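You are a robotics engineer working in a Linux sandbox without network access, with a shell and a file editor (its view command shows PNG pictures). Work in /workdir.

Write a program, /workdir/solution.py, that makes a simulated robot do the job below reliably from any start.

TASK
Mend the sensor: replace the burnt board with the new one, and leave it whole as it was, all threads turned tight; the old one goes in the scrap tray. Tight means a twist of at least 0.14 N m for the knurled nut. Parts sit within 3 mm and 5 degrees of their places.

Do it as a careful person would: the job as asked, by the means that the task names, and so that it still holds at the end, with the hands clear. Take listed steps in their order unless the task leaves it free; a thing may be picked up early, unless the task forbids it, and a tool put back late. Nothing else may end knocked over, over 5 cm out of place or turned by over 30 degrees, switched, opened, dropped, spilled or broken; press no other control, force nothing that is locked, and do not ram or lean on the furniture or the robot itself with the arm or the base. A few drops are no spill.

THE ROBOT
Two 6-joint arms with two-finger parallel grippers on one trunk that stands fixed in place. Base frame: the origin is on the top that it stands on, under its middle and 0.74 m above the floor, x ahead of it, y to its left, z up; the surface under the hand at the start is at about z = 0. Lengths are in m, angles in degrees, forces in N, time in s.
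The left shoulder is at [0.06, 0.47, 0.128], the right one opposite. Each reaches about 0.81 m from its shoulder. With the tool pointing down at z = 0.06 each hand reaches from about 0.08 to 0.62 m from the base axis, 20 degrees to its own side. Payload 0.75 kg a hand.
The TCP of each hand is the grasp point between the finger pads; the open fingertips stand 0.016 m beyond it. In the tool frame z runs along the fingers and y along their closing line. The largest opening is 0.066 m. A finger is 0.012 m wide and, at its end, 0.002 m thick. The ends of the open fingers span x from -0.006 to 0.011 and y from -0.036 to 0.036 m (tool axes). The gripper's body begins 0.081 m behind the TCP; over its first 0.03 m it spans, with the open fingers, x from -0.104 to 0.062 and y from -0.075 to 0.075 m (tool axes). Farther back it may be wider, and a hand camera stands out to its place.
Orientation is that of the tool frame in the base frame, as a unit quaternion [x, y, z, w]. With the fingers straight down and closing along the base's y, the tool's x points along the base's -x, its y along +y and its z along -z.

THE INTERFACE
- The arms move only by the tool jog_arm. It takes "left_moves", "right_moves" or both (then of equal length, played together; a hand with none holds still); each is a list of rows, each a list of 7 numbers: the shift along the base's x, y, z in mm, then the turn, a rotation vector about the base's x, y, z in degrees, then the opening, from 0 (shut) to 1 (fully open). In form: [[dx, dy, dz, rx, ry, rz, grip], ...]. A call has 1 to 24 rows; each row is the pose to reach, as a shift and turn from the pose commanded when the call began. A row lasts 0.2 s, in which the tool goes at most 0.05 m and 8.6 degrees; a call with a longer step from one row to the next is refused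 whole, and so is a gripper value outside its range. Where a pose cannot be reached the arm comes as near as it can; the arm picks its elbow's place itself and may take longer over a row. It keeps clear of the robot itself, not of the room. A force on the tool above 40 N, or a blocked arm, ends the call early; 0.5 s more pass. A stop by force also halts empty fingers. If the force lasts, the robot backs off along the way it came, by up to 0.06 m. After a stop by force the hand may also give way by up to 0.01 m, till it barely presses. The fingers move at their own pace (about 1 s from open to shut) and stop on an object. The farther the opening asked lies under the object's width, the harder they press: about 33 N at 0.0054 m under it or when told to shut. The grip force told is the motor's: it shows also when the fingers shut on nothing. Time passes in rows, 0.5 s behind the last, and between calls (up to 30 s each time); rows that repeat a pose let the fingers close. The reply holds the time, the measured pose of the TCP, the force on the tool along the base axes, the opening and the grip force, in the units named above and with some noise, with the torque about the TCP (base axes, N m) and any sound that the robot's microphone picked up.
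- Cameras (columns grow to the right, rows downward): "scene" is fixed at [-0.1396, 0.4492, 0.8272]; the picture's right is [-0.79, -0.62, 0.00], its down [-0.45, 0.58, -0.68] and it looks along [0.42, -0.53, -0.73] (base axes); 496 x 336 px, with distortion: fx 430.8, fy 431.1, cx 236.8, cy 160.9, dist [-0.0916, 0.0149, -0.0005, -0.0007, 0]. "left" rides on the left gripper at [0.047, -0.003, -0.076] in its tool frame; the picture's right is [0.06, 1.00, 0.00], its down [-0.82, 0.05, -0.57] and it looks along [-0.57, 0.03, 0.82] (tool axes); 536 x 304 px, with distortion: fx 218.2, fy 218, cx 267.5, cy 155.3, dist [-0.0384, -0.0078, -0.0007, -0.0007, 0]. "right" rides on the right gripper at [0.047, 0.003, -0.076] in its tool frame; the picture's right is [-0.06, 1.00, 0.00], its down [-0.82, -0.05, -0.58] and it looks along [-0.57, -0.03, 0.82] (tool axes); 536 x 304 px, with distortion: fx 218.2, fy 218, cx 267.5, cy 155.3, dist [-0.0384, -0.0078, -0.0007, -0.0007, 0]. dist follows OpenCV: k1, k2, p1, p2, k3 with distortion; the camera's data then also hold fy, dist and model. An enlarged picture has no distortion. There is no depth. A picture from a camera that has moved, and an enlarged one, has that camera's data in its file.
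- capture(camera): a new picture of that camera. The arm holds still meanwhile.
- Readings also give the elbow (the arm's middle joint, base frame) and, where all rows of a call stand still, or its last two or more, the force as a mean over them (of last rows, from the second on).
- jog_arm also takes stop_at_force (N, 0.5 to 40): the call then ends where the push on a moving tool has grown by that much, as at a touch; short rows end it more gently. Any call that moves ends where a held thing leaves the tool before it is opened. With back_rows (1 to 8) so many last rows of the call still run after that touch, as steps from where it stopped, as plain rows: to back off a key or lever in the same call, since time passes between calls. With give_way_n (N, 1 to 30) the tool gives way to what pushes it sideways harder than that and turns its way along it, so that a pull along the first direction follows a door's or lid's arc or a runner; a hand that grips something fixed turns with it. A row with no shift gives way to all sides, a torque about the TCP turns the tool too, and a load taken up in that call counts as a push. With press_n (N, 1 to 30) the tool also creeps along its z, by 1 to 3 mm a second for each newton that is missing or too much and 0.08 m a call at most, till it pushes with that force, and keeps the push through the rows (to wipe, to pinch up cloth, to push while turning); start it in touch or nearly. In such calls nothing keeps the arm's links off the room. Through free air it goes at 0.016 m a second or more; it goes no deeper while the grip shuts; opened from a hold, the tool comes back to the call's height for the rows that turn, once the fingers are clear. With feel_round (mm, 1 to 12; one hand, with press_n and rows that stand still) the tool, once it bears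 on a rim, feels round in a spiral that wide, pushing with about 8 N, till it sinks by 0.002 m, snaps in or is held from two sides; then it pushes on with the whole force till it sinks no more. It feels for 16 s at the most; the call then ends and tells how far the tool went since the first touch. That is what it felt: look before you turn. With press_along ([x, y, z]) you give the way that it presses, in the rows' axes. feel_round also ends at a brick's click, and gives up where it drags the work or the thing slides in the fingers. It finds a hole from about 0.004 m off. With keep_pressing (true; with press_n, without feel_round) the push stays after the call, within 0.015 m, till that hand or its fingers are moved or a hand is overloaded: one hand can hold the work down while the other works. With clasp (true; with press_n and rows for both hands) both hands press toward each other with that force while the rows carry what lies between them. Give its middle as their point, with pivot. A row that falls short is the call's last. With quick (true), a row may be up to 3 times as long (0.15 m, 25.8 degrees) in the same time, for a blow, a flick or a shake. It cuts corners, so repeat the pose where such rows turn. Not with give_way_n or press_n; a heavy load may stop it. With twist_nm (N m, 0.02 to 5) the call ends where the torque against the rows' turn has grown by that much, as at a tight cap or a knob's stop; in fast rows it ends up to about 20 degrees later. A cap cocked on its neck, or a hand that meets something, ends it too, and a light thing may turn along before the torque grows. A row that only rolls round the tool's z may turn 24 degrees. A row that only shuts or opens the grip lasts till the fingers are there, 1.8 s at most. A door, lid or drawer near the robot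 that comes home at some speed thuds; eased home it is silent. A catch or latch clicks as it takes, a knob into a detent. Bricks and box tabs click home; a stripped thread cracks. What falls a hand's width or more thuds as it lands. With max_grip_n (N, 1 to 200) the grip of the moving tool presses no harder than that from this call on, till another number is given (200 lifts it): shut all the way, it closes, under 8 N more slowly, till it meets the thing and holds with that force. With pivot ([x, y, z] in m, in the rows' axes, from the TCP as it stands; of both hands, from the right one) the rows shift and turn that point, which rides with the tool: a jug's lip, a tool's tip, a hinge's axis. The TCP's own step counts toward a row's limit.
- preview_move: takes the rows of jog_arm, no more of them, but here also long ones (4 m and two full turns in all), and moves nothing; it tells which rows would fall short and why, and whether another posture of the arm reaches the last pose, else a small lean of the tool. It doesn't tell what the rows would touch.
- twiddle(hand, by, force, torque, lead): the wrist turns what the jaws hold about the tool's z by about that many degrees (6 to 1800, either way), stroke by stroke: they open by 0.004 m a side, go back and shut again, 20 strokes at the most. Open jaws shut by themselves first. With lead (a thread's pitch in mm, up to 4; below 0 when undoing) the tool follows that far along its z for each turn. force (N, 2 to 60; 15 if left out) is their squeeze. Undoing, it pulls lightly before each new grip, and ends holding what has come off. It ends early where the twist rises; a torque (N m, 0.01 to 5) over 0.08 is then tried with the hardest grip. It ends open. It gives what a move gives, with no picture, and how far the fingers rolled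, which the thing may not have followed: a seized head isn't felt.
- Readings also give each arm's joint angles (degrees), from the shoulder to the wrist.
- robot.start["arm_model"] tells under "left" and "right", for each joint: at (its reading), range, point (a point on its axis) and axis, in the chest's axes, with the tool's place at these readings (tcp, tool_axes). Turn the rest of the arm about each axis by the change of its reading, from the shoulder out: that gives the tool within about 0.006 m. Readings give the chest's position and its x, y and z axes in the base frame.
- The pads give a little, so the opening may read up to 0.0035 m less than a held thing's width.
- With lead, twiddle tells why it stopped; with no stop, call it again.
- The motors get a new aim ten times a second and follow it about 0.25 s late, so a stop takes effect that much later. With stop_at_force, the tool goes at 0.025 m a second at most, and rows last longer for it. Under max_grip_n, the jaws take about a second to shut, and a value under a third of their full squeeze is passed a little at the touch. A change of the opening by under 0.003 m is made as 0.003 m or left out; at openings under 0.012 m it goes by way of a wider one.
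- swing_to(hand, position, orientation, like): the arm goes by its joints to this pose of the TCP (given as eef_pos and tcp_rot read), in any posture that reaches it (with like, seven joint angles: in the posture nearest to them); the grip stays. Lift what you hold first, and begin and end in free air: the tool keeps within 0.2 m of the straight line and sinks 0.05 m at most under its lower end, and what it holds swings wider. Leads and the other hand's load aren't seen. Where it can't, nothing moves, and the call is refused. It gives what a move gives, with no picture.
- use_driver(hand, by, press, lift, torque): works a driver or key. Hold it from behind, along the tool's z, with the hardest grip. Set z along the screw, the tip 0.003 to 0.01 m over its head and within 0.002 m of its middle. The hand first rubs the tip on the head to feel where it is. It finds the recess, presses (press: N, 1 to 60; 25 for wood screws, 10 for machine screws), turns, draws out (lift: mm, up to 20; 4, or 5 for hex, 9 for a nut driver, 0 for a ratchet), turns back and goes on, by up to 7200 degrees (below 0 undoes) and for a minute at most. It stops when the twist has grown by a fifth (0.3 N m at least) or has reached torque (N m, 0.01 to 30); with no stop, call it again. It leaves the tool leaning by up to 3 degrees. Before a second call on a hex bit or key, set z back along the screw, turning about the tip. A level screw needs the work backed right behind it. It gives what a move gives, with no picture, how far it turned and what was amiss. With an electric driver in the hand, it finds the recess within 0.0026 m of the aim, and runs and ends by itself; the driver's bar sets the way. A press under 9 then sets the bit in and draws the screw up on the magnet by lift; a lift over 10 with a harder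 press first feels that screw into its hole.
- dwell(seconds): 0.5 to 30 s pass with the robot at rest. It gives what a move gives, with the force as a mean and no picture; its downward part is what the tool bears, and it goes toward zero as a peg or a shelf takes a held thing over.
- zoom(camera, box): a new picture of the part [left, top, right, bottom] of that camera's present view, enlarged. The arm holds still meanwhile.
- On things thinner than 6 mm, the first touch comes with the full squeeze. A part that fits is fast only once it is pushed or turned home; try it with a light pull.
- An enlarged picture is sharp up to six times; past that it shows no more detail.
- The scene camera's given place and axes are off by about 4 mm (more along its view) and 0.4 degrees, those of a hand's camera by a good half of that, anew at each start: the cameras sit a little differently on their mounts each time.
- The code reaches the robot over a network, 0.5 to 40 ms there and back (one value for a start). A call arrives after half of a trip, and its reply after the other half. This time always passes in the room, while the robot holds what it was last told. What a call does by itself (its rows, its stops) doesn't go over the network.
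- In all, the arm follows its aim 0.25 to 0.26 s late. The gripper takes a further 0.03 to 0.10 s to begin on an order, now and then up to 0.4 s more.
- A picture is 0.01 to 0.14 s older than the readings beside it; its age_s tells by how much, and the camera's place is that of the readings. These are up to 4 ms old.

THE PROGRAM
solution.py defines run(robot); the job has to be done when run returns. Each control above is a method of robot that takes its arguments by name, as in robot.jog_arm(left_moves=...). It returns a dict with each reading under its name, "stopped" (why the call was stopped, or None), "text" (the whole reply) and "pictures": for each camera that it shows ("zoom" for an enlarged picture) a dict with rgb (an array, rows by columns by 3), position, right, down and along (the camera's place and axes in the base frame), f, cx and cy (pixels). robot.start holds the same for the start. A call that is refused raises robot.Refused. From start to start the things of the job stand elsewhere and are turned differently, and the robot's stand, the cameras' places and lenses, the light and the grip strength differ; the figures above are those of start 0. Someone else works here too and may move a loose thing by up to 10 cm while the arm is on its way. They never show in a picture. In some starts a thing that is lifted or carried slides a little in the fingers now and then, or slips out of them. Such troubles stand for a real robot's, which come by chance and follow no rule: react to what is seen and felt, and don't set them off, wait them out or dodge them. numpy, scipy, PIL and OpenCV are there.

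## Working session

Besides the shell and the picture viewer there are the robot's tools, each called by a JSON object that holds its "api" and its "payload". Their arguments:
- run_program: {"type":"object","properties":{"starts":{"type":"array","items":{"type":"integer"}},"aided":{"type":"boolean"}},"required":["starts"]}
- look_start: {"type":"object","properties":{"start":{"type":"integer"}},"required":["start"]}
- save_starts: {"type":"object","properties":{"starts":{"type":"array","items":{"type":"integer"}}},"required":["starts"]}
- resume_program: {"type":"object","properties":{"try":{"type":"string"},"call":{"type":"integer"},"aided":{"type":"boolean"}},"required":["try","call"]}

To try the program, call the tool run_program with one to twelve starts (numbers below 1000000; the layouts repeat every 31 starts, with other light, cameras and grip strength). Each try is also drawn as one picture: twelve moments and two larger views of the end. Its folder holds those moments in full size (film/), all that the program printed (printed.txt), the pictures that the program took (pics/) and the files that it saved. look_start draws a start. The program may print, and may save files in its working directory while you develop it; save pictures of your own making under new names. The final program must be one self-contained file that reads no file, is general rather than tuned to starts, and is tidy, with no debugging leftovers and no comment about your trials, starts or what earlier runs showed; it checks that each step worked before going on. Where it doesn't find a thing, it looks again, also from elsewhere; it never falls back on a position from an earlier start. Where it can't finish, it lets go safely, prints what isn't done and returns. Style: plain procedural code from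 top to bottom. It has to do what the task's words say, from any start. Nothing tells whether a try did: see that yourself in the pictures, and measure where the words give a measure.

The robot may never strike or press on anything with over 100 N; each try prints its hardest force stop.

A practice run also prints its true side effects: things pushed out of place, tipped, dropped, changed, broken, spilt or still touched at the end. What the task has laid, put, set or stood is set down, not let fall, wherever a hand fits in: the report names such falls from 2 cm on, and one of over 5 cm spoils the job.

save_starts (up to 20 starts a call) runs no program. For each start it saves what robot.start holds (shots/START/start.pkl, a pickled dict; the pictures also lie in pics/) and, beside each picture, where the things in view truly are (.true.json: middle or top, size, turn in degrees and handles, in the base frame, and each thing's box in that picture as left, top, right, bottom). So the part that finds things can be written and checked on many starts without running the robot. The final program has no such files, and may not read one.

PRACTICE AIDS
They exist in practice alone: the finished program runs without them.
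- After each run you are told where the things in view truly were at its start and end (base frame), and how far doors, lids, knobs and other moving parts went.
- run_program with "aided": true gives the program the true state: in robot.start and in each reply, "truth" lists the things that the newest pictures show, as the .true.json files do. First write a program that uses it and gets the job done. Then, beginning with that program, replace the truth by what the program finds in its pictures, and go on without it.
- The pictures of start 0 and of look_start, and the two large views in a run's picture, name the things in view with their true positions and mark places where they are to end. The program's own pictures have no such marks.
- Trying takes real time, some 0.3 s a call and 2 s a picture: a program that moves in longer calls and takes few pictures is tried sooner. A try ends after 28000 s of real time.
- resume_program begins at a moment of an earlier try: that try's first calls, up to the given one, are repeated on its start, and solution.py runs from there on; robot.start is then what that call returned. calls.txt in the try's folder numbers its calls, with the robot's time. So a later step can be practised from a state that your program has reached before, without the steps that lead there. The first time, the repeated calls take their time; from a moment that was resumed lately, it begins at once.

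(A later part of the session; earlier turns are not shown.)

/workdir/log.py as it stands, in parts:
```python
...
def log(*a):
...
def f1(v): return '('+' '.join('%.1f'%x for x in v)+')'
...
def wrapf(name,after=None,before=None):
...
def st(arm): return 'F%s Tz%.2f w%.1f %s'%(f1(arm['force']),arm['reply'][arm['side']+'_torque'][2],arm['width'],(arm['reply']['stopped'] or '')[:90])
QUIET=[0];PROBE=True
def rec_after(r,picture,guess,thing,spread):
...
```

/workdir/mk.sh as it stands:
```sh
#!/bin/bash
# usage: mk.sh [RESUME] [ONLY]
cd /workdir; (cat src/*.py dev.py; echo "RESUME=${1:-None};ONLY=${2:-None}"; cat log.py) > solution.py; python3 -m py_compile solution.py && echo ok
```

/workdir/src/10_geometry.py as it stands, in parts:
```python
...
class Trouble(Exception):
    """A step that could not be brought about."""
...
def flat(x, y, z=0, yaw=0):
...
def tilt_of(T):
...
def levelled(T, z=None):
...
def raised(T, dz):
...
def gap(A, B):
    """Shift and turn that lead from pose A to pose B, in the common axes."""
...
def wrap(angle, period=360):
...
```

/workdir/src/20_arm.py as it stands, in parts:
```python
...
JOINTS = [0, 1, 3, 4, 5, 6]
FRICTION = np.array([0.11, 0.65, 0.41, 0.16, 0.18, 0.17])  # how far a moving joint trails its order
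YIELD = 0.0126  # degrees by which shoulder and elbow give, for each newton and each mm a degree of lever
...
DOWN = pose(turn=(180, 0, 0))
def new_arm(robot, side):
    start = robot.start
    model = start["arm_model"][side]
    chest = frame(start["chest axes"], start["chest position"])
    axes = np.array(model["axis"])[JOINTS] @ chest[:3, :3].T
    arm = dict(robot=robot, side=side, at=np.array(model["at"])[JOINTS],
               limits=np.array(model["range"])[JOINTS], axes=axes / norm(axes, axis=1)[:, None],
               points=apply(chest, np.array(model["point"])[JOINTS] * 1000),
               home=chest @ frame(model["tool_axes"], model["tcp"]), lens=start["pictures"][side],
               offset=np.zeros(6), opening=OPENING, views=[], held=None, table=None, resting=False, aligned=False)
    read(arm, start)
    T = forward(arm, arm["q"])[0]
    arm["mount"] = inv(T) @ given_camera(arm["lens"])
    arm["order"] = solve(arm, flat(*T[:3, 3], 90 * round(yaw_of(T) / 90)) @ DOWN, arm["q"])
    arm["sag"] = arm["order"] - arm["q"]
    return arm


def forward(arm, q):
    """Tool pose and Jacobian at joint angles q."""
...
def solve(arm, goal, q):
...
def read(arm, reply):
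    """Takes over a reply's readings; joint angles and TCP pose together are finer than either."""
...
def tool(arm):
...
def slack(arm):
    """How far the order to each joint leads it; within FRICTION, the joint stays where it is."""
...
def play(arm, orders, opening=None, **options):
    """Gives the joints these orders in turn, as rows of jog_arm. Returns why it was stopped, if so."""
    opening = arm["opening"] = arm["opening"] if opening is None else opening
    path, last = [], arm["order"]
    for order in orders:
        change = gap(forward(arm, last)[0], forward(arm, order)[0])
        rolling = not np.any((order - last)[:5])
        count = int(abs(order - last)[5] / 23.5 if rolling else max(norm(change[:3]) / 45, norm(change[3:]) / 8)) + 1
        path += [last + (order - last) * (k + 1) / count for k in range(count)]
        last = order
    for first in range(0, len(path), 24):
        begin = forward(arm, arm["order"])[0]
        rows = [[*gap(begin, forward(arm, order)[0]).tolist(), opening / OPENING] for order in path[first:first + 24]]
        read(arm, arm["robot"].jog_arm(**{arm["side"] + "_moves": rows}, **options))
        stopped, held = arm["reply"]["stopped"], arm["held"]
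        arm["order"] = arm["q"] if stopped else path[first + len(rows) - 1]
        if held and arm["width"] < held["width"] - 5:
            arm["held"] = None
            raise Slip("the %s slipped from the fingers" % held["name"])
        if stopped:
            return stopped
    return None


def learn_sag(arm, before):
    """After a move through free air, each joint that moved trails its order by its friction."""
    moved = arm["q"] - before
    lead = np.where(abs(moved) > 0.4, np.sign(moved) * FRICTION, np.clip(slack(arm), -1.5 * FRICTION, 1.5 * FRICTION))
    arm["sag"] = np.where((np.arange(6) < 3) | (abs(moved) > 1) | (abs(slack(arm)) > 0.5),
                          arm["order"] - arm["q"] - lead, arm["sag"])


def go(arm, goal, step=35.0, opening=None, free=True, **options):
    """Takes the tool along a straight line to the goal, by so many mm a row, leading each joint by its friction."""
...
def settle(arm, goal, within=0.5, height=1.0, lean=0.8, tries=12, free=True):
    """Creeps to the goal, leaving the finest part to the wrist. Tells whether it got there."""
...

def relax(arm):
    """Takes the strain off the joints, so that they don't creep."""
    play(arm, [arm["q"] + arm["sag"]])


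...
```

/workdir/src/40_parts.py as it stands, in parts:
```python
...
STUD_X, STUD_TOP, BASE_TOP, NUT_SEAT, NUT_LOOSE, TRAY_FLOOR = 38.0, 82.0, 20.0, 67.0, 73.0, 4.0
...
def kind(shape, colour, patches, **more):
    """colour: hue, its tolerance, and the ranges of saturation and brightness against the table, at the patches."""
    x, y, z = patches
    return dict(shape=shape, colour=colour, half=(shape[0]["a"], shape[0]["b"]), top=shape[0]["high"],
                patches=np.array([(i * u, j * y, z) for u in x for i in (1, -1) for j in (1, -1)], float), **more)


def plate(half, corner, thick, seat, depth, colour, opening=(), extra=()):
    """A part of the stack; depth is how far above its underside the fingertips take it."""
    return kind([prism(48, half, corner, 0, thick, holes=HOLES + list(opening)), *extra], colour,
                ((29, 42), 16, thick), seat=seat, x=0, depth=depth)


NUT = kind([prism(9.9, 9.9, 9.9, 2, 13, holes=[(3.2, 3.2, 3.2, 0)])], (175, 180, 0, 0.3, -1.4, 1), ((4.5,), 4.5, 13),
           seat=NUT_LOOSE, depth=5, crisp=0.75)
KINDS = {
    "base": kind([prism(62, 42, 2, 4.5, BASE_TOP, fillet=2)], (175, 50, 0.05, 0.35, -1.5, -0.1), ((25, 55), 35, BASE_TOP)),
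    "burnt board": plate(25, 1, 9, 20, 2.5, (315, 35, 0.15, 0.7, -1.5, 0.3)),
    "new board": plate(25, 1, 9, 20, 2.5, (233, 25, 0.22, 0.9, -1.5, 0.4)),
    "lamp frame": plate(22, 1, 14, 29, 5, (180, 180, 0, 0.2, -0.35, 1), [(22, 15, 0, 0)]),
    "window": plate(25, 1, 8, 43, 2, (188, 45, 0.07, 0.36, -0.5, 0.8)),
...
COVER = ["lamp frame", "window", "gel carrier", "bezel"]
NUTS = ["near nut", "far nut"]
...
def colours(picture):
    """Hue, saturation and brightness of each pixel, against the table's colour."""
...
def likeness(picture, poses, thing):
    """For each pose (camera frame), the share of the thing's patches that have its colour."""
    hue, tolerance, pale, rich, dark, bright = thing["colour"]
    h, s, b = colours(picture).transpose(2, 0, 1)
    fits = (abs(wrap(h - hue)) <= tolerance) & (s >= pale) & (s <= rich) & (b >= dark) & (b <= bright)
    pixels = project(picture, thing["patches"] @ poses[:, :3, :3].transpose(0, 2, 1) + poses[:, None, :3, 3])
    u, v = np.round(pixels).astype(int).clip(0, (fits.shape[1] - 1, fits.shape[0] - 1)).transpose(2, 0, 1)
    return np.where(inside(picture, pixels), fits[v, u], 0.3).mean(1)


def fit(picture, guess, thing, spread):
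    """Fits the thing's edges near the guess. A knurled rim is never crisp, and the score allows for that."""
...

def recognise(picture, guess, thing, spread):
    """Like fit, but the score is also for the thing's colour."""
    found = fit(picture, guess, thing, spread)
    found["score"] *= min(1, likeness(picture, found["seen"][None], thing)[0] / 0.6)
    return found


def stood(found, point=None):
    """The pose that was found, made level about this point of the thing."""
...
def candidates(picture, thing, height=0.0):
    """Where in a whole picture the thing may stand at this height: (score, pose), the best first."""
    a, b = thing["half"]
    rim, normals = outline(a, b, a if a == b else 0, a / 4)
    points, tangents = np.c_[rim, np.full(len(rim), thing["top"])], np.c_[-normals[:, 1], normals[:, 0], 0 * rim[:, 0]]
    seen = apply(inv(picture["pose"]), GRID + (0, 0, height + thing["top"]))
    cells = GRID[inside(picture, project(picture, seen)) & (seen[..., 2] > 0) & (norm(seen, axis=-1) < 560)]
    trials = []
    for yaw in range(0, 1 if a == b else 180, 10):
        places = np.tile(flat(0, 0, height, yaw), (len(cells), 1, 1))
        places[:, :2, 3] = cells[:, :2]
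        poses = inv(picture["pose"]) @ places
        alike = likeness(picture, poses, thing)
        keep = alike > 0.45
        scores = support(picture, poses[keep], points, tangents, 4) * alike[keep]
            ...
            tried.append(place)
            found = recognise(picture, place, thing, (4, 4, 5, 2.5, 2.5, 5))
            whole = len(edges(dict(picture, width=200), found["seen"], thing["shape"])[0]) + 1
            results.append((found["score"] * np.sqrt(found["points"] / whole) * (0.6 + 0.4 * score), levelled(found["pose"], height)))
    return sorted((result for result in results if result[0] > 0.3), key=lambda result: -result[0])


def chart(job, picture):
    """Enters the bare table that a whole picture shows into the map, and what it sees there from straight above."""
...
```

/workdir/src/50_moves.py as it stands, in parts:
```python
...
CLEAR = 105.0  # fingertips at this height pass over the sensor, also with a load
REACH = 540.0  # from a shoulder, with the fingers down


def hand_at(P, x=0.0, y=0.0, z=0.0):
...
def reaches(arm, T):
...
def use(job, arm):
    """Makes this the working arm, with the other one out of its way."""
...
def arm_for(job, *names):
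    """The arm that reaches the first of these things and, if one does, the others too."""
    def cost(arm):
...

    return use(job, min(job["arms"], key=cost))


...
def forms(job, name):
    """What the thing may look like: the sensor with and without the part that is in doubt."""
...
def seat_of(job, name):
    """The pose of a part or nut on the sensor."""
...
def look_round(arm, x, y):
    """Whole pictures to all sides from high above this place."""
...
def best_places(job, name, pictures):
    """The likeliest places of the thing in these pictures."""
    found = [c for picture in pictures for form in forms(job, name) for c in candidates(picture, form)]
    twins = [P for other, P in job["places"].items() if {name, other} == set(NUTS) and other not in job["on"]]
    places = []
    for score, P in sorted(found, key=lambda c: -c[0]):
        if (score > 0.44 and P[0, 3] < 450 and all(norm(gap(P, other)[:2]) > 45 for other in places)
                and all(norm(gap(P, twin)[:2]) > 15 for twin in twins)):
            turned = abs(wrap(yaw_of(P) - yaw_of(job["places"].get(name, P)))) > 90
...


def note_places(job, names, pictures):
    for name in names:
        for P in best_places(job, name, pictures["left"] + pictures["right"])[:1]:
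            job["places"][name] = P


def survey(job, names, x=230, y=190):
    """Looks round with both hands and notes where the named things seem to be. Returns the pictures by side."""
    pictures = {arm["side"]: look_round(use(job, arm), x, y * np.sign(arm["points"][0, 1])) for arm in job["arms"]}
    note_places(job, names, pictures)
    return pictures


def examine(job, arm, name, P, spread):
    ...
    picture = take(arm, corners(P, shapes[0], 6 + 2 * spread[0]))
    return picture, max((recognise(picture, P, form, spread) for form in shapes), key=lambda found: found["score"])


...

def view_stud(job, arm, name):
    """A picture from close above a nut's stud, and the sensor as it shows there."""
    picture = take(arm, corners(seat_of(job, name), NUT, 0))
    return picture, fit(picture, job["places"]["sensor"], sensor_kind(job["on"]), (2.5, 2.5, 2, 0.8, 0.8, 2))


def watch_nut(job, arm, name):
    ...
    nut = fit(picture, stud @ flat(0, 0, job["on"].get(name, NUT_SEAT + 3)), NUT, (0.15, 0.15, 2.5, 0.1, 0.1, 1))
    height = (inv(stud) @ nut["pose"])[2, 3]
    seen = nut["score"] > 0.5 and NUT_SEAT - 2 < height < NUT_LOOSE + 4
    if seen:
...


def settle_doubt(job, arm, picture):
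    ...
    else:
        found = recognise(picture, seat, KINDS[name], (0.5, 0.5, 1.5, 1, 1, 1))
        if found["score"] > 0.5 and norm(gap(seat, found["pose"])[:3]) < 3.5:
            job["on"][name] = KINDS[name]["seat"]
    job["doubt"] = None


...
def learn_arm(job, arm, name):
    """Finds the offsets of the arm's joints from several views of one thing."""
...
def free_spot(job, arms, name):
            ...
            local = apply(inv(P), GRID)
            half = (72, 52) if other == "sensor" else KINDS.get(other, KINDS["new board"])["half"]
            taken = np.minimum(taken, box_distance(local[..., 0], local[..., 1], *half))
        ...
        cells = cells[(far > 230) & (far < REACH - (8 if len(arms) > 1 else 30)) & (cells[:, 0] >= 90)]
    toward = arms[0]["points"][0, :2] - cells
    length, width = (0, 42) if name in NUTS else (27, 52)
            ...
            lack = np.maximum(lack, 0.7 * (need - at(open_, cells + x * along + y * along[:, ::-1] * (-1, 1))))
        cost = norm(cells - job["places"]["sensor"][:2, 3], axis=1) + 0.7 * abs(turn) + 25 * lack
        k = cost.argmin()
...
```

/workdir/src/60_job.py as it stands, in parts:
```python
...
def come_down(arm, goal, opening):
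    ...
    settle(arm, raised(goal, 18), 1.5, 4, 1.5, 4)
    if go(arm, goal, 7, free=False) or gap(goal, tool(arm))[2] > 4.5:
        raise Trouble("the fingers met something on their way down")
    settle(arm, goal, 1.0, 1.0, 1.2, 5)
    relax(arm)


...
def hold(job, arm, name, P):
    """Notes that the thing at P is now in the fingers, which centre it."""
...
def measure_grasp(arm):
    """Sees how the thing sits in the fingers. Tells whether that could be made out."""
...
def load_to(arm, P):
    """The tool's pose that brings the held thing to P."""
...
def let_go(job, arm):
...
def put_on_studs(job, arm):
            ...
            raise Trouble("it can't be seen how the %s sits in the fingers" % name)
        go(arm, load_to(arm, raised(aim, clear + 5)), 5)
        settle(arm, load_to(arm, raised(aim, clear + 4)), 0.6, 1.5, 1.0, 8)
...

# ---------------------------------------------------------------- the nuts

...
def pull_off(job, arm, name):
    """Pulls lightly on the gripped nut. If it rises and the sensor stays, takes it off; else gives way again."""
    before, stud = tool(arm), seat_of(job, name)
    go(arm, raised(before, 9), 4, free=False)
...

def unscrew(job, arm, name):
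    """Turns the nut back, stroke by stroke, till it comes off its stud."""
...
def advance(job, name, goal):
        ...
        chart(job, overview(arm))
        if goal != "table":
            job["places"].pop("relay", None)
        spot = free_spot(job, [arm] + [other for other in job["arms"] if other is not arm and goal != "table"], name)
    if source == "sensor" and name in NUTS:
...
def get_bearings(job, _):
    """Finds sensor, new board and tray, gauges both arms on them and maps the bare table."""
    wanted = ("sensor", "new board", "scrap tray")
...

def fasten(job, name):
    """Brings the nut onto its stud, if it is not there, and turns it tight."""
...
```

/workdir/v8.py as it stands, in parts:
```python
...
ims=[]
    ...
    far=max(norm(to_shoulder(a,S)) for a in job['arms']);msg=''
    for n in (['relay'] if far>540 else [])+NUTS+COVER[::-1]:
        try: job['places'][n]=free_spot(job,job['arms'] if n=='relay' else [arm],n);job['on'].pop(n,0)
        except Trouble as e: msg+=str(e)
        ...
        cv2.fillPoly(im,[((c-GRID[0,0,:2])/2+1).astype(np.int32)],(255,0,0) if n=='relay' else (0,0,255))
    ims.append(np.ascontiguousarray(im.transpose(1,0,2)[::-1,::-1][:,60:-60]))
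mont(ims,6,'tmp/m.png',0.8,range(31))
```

```bash
cd /workdir; python3 - <<'E'
import re
def sub(f,a,b,n=1):
    s=open('src/'+f).read(); assert s.count(a)>=1,(f,a); assert n!=1 or s.count(a)==1,(f,a,s.count(a)); open('src/'+f,'w').write(s.replace(a,b))
# arm
sub('20_arm.py','''    arm["sag"] = arm["order"] - arm["q"]
    return arm''','''    arm["sag"] = arm["mean sag"] = arm["order"] - arm["q"]
    return arm''')
sub('20_arm.py','''arm["order"] = arm["q"] if stopped else''','''arm["order"] = arm["q"] + arm["mean sag"] if stopped else''')
sub('20_arm.py','''                          arm["order"] - arm["q"] - lead, arm["sag"])
''','''                          arm["order"] - arm["q"] - lead, arm["sag"])
    arm["mean sag"] = 0.9 * arm["mean sag"] + 0.1 * arm["sag"]
''')
sub('20_arm.py','''def relax(arm):''','''def swung_up(arm, goal, height):
    """The pose at this height over the goal from which the shoulder alone brings the tool there."""
    q = solve(arm, goal, arm["q"] + arm["offset"])
    if q is None:
        raise Trouble("a place is out of the %s arm's reach" % arm["side"])
    return forward(arm, q + SHOULDER * height / forward(arm, q)[1][2, 1])[0]


def swing_down(arm, depth):
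    """Lowers the tool by the shoulder alone: its way then doesn't depend on when the other joints break loose."""
    turn = -depth / forward(arm, arm["q"])[1][2, 1]
    begin = arm["order"] + SHOULDER * (np.sign(turn) * FRICTION - slack(arm))
    play(arm, [begin + SHOULDER * turn * share for share in np.linspace(0, 1, 5)])


def relax(arm):''')
sub('20_arm.py','''FRICTION = np''','''SHOULDER = np.array([0, 1, 0, 0, 0, 0])
FRICTION = np''')
# colours as lists of ranges
sub('40_parts.py','''    """colour: hue, its tolerance, and the ranges of saturation and brightness against the table, at the patches."""''',
'''    """colour: hue, its tolerance, and the ranges of saturation and brightness against the table, at the patches.
    A glossy thing has a second such colour, its glare."""''')
sub('40_parts.py','''def plate(half, corner, thick, seat, depth, colour, opening=(), extra=()):''','''def plate(half, corner, thick, seat, depth, colour, opening=(), extra=(), **more):''')
sub('40_parts.py','''seat=seat, x=0, depth=depth)''','''seat=seat, x=0, depth=depth, **more)''')
sub('40_parts.py','''(315, 35, 0.15, 0.7, -1.5, 0.3)),''','''(315, 35, 0.15, 0.7, -1.5, 0.3), glare=(260, 55, 0.05, 0.2, -0.8, 0.35)),''')
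sub('40_parts.py','''    hue, tolerance, pale, rich, dark, bright = thing["colour"]
    h, s, b = colours(picture).transpose(2, 0, 1)
    fits = (abs(wrap(h - hue)) <= tolerance) & (s >= pale) & (s <= rich) & (b >= dark) & (b <= bright)
''','''    h, s, b = colours(picture).transpose(2, 0, 1)
    fits = np.zeros(h.shape, bool)
    for hue, tolerance, pale, rich, dark, bright in (thing[key] for key in ("colour", "glare") if key in thing):
        fits |= (abs(wrap(h - hue)) <= tolerance) & (s >= pale) & (s <= rich) & (b >= dark) & (b <= bright)
''')
sub('40_parts.py','''def recognise(picture, guess, thing, spread):
    """Like fit, but the score is also for the thing's colour."""
    found = fit(picture, guess, thing, spread)
    found["score"] *= min(1, likeness(picture, found["seen"][None], thing)[0] / 0.6)
    return found


''','')
sub('40_parts.py','''            found = recognise(picture, place, thing, (4, 4, 5, 2.5, 2.5, 5))
''','''            found = fit(picture, place, thing, (4, 4, 5, 2.5, 2.5, 5))
            alike = min(1, likeness(picture, found["seen"][None], thing)[0] / 0.6)
''')
sub('40_parts.py','''            results.append((found["score"] * np.sqrt(found["points"] / whole) * (0.6 + 0.4 * score), levelled(found["pose"], height)))''',
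'''            merit = found["score"] * alike * np.sqrt(found["points"] / whole) * (0.6 + 0.4 * score)
            results.append((merit, levelled(found["pose"], height)))''')
# moves
sub('50_moves.py','''    """The arm that reaches the first of these things and, if one does, the others too."""''','''    """The arm that reaches the first of these things and, if one does, the others too; gauged on first use."""''')
sub('50_moves.py','''    return use(job, min(job["arms"], key=cost))
''','''    arm = use(job, min(job["arms"], key=cost))
    if not arm["views"]:
        learn_arm(job, arm, names[0])
    return arm
''')
sub('50_moves.py','''    twins = [P for other, P in job["places"].items() if {name, other} == set(NUTS) and other not in job["on"]]
''','''    others = [P for other, P in job["places"].items() if other not in (name, "sensor", "scrap tray", *job["on"])]
''')
sub('50_moves.py','''all(norm(gap(P, twin)[:2]) > 15 for twin in twins)''','''all(norm(gap(P, other)[:2]) > 15 for other in others)''')
sub('50_moves.py','''        for P in best_places(job, name, pictures["left"] + pictures["right"])[:1]:''','''        for P in best_places(job, name, pictures)[:1]:''')
sub('50_moves.py','''    """Looks round with both hands and notes where the named things seem to be. Returns the pictures by side."""
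    pictures = {arm["side"]: look_round(use(job, arm), x, y * np.sign(arm["points"][0, 1])) for arm in job["arms"]}
    note_places(job, names, pictures)
    return pictures
''','''    """Looks round with both hands, each time from other stations, and notes where the named things seem to be."""
    x, y = STATIONS[job["surveys"] % len(STATIONS)]
    job["surveys"] += 1
    note_places(job, names, [picture for arm in job["arms"]
                             for picture in look_round(use(job, arm), x, y * np.sign(arm["points"][0, 1]))])
''')
sub('50_moves.py','def survey(job, names, x=230, y=190):','def survey(job, names):')
sub('50_moves.py','''REACH = 540.0  # from a shoulder, with the fingers down
''','''REACH = 540.0  # from a shoulder, with the fingers down
STATIONS = [(250, 150), (300, 90), (230, 280)]  # where the hands look round, each on its own side
''')
sub('50_moves.py','max((recognise(picture, P, form, spread)','max((fit(picture, P, form, spread)')
sub('50_moves.py','''def view_stud(job, arm, name):''','''def view_stud(job, arm, name, rise=2):''')
sub('50_moves.py','(2.5, 2.5, 2, 0.8, 0.8, 2))','(2.5, 2.5, rise, 0.8, 0.8, 2))')
sub('50_moves.py','''    height = (inv(stud) @ nut["pose"])[2, 3]
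''','''    if nut["score"] < 0.65:  # a loose nut has play on its stud
        nut = max(nut, fit(picture, stud @ flat(0, 0, NUT_LOOSE), NUT, (0.9, 0.9, 1, 0.5, 0.5, 1)),
                  key=lambda found: found["score"])
    height = (inv(stud) @ nut["pose"])[2, 3]
''')
sub('50_moves.py','''        found = recognise(picture, seat, KINDS[name], (0.5, 0.5, 1.5, 1, 1, 1))
        if found["score"] > 0.5 and norm(gap(seat, found["pose"])[:3]) < 3.5:
''','''        found = fit(picture, seat, KINDS[name], (0.5, 0.5, 1.5, 1, 1, 1))
        sensor = inv(picture["pose"]) @ job["places"]["sensor"]
        beneath, itself = (likeness(picture, sensor[None], form)[0] for form in forms(job, "sensor"))
        if found["score"] > 0.55 and norm(gap(seat, found["pose"])[:3]) < 3.5 and itself > beneath - 0.4:
''')
sub('50_moves.py','''KINDS.get(other, KINDS["new board"])["half"]''','''KINDS[other]["half"]''')
sub('50_moves.py','''    toward = arms[0]''','''    detour = norm(cells - job["places"]["sensor"][:2, 3], axis=1)
    for other in job["arms"]:  # the strip where one hand can pass a board to the other is kept free
        if len(arms) == 1 and other is not arms[0] and not reaches(other, job["places"]["sensor"]):
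            detour += 4 * np.maximum(0, REACH + 50 - norm(cells - other["points"][0, :2], axis=1))
    toward = arms[0]''')
sub('50_moves.py','''cost = norm(cells - job["places"]["sensor"][:2, 3], axis=1) + 0.7''','''cost = detour + 0.7''')
# job
sub('60_job.py','''    if go(arm, goal, 7, free=False) or gap(goal, tool(arm))[2] > 4.5:
        raise Trouble("the fingers met something on their way down")
    settle(arm, goal, 1.0, 1.0, 1.2, 5)
    relax(arm)
''','''    blocked = go(arm, goal, 7, free=False) or gap(goal, tool(arm))[2] > 4.5 and arm["force"][2] > 9
    if not blocked:
        settle(arm, goal, 1.0, 1.0, 1.2, 5)
    if blocked or gap(goal, tool(arm))[2] > 3.5:
        raise Trouble("the fingers met something on their way down")
    relax(arm)
''')
s=open('src/60_job.py').read()
a=s.index('        go(arm, load_to(arm, raised(aim, clear + 5)), 5)');b=s.index('# ---------------------------------------------------------------- the nuts')
s=s[:a]+'''        entry = load_to(arm, raised(aim, clear))
        go(arm, swung_up(arm, entry, 5), 5)
        settle(arm, swung_up(arm, entry, 4), 0.6, 1.5, 1.2, 8)
        swing_down(arm, gap(entry, tool(arm))[2] + 7)
        measure_grasp(arm)
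        now = tool(arm) @ arm["held"]["grasp"]
        if gap(aim, now)[2] < clear - 3 and tilt_of(now) < 6:
            go(arm, load_to(arm, raised(aim, -5)), 5, free=False)
            if gap(load_to(arm, aim), tool(arm))[2] < 4.5:
                job["doubt"] = name
                return let_go(job, arm)
        go(arm, raised(tool(arm), gap(tool(arm), entry)[2] + 10), 5, free=False)
    raise Trouble("the %s does not go onto the studs" % name)


'''+s[b:]
a=s.index('    before, stud = tool(arm), seat_of(job, name)');b=s.index('def unscrew(')
s=s[:a]+'''    before, seat, height = tool(arm), seat_of(job, name), job["on"][name]
    hold(job, arm, name, before @ DOWN @ flat(0, 0, seat[2, 3] - height + NUT_LOOSE - before[2, 3]))
    for aim in (9, 12):
        if gap(before, tool(arm))[2] < 6:
            go(arm, raised(before, aim), 4, free=False)
    found = view_stud(job, arm, name, 4)[1]
    risen = gap(seat, found["pose"] @ flat(KINDS[name]["x"], 0, height))[2]
    if found["score"] > 0.5 and risen < min(3.5, gap(before, tool(arm))[2] - 3):
        go(arm, raised(before, 22), 5, free=False)
        return True
    arm["held"], job["on"][name] = None, height
    go(arm, before, 4, free=False)
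    relax(arm)
    return False


'''+s[b:]
a=s.index('    """Finds sensor, new board and tray, gauges');b=s.index('def fasten(')
s=s[:a]+'''    """Finds sensor, new board and tray, and maps the bare table round the sensor."""
    wanted = ("sensor", "new board", "scrap tray")
    survey(job, wanted)
    for name in wanted:
        if name not in job["places"]:
            raise Trouble("the %s is not to be seen" % name)
    for picture in look_round(arm_for(job, "sensor"), *job["places"]["sensor"][:2, 3]):
        chart(job, picture)
    return True


'''+s[b:]
open('src/60_job.py','w').write(s)
sub('60_job.py','''        if goal != "table":
            job["places"].pop("relay", None)
''','')
E
sed -i "/^wrapf('recognise'/d; s/PROBE=True/PROBE=False/" log.py
cat >> log.py <<'E'
wrapf('swing_down',lambda r,arm,d:log('  swing %.1f'%d,f1(tool(arm)[:3,3]),st(arm)),lambda arm,d:log('  from',f1(tool(arm)[:3,3])))
E
./mk.sh None None; grep -n "recognise\|relay" src/*.py
```

```text
ok
```

```bash
cd /workdir; python3 - <<'E'
s=open('v8.py').read()
s=s.replace("(['relay'] if far>540 else [])+NUTS+COVER[::-1]:","NUTS+COVER[::-1]+(['burnt board'] if far>540 else []):").replace("n=='relay'","n=='burnt board'").replace('tmp/m.png','m.png')
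s=s.replace("    ims.append(","    for y in (470,-470): cv2.circle(im,(30,(y+480)//2),266,(0,150,0))\n    ims.append(")
open('v8.py','w').write(s)
E
python3 v8.py
```

```text
0 550 [99, 114, 136, 168, 236, 175, 113] 
1 560 [96, 110, 140, 143, 154, 228, 117] 
2 627 [95, 110, 159, 162, 196, 263, 147] 
3 513 [98, 116, 144, 160, 199, 265] 
4 496 [103, 117, 143, 173, 193, 240] 
5 521 [94, 109, 152, 159, 182, 212] 
6 517 [95, 114, 151, 168, 197, 288] 
7 570 [118, 120, 181, 186, 288, 290, 125] 
8 494 [106, 115, 146, 175, 187, 229] 
9 618 [98, 106, 157, 146, 230, 293, 135] 
10 519 [103, 108, 160, 180, 161, 282] 
11 517 [98, 115, 162, 156, 317, 320] 
12 555 [99, 116, 143, 165, 200, 136, 125] 
13 586 [98, 114, 147, 207, 135, 339, 148] 
14 520 [96, 113, 152, 161, 175, 330] 
15 553 [102, 115, 160, 161, 203, 225, 113] 
16 668 [96, 113, 184, 137, 191, 285, 149] 
17 644 [104, 118, 160, 156, 218, 135, 220] 
18 526 [101, 115, 145, 169, 353, 349] 
19 606 [96, 100, 138, 156, 176, 154, 182] 
20 631 [105, 128, 166, 197, 212, 286, 126] 
21 518 [97, 108, 131, 181, 196, 246] 
22 558 [119, 120, 172, 191, 243, 324, 127] 
23 602 [101, 147, 166, 234, 258, 312, 145] 
24 558 [100, 110, 152, 173, 176, 248, 129] 
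25 547 [95, 116, 153, 194, 156, 273, 143] 
26 629 [95, 119, 209, 261, 286, 307, 153] 
27 507 [97, 100, 152, 164, 250, 264] 
28 583 [96, 96, 142, 147, 160, 226, 149] 
29 533 [99, 103, 142, 153, 158, 262] 
30 505 [98, 99, 146, 147, 152, 229] 
```

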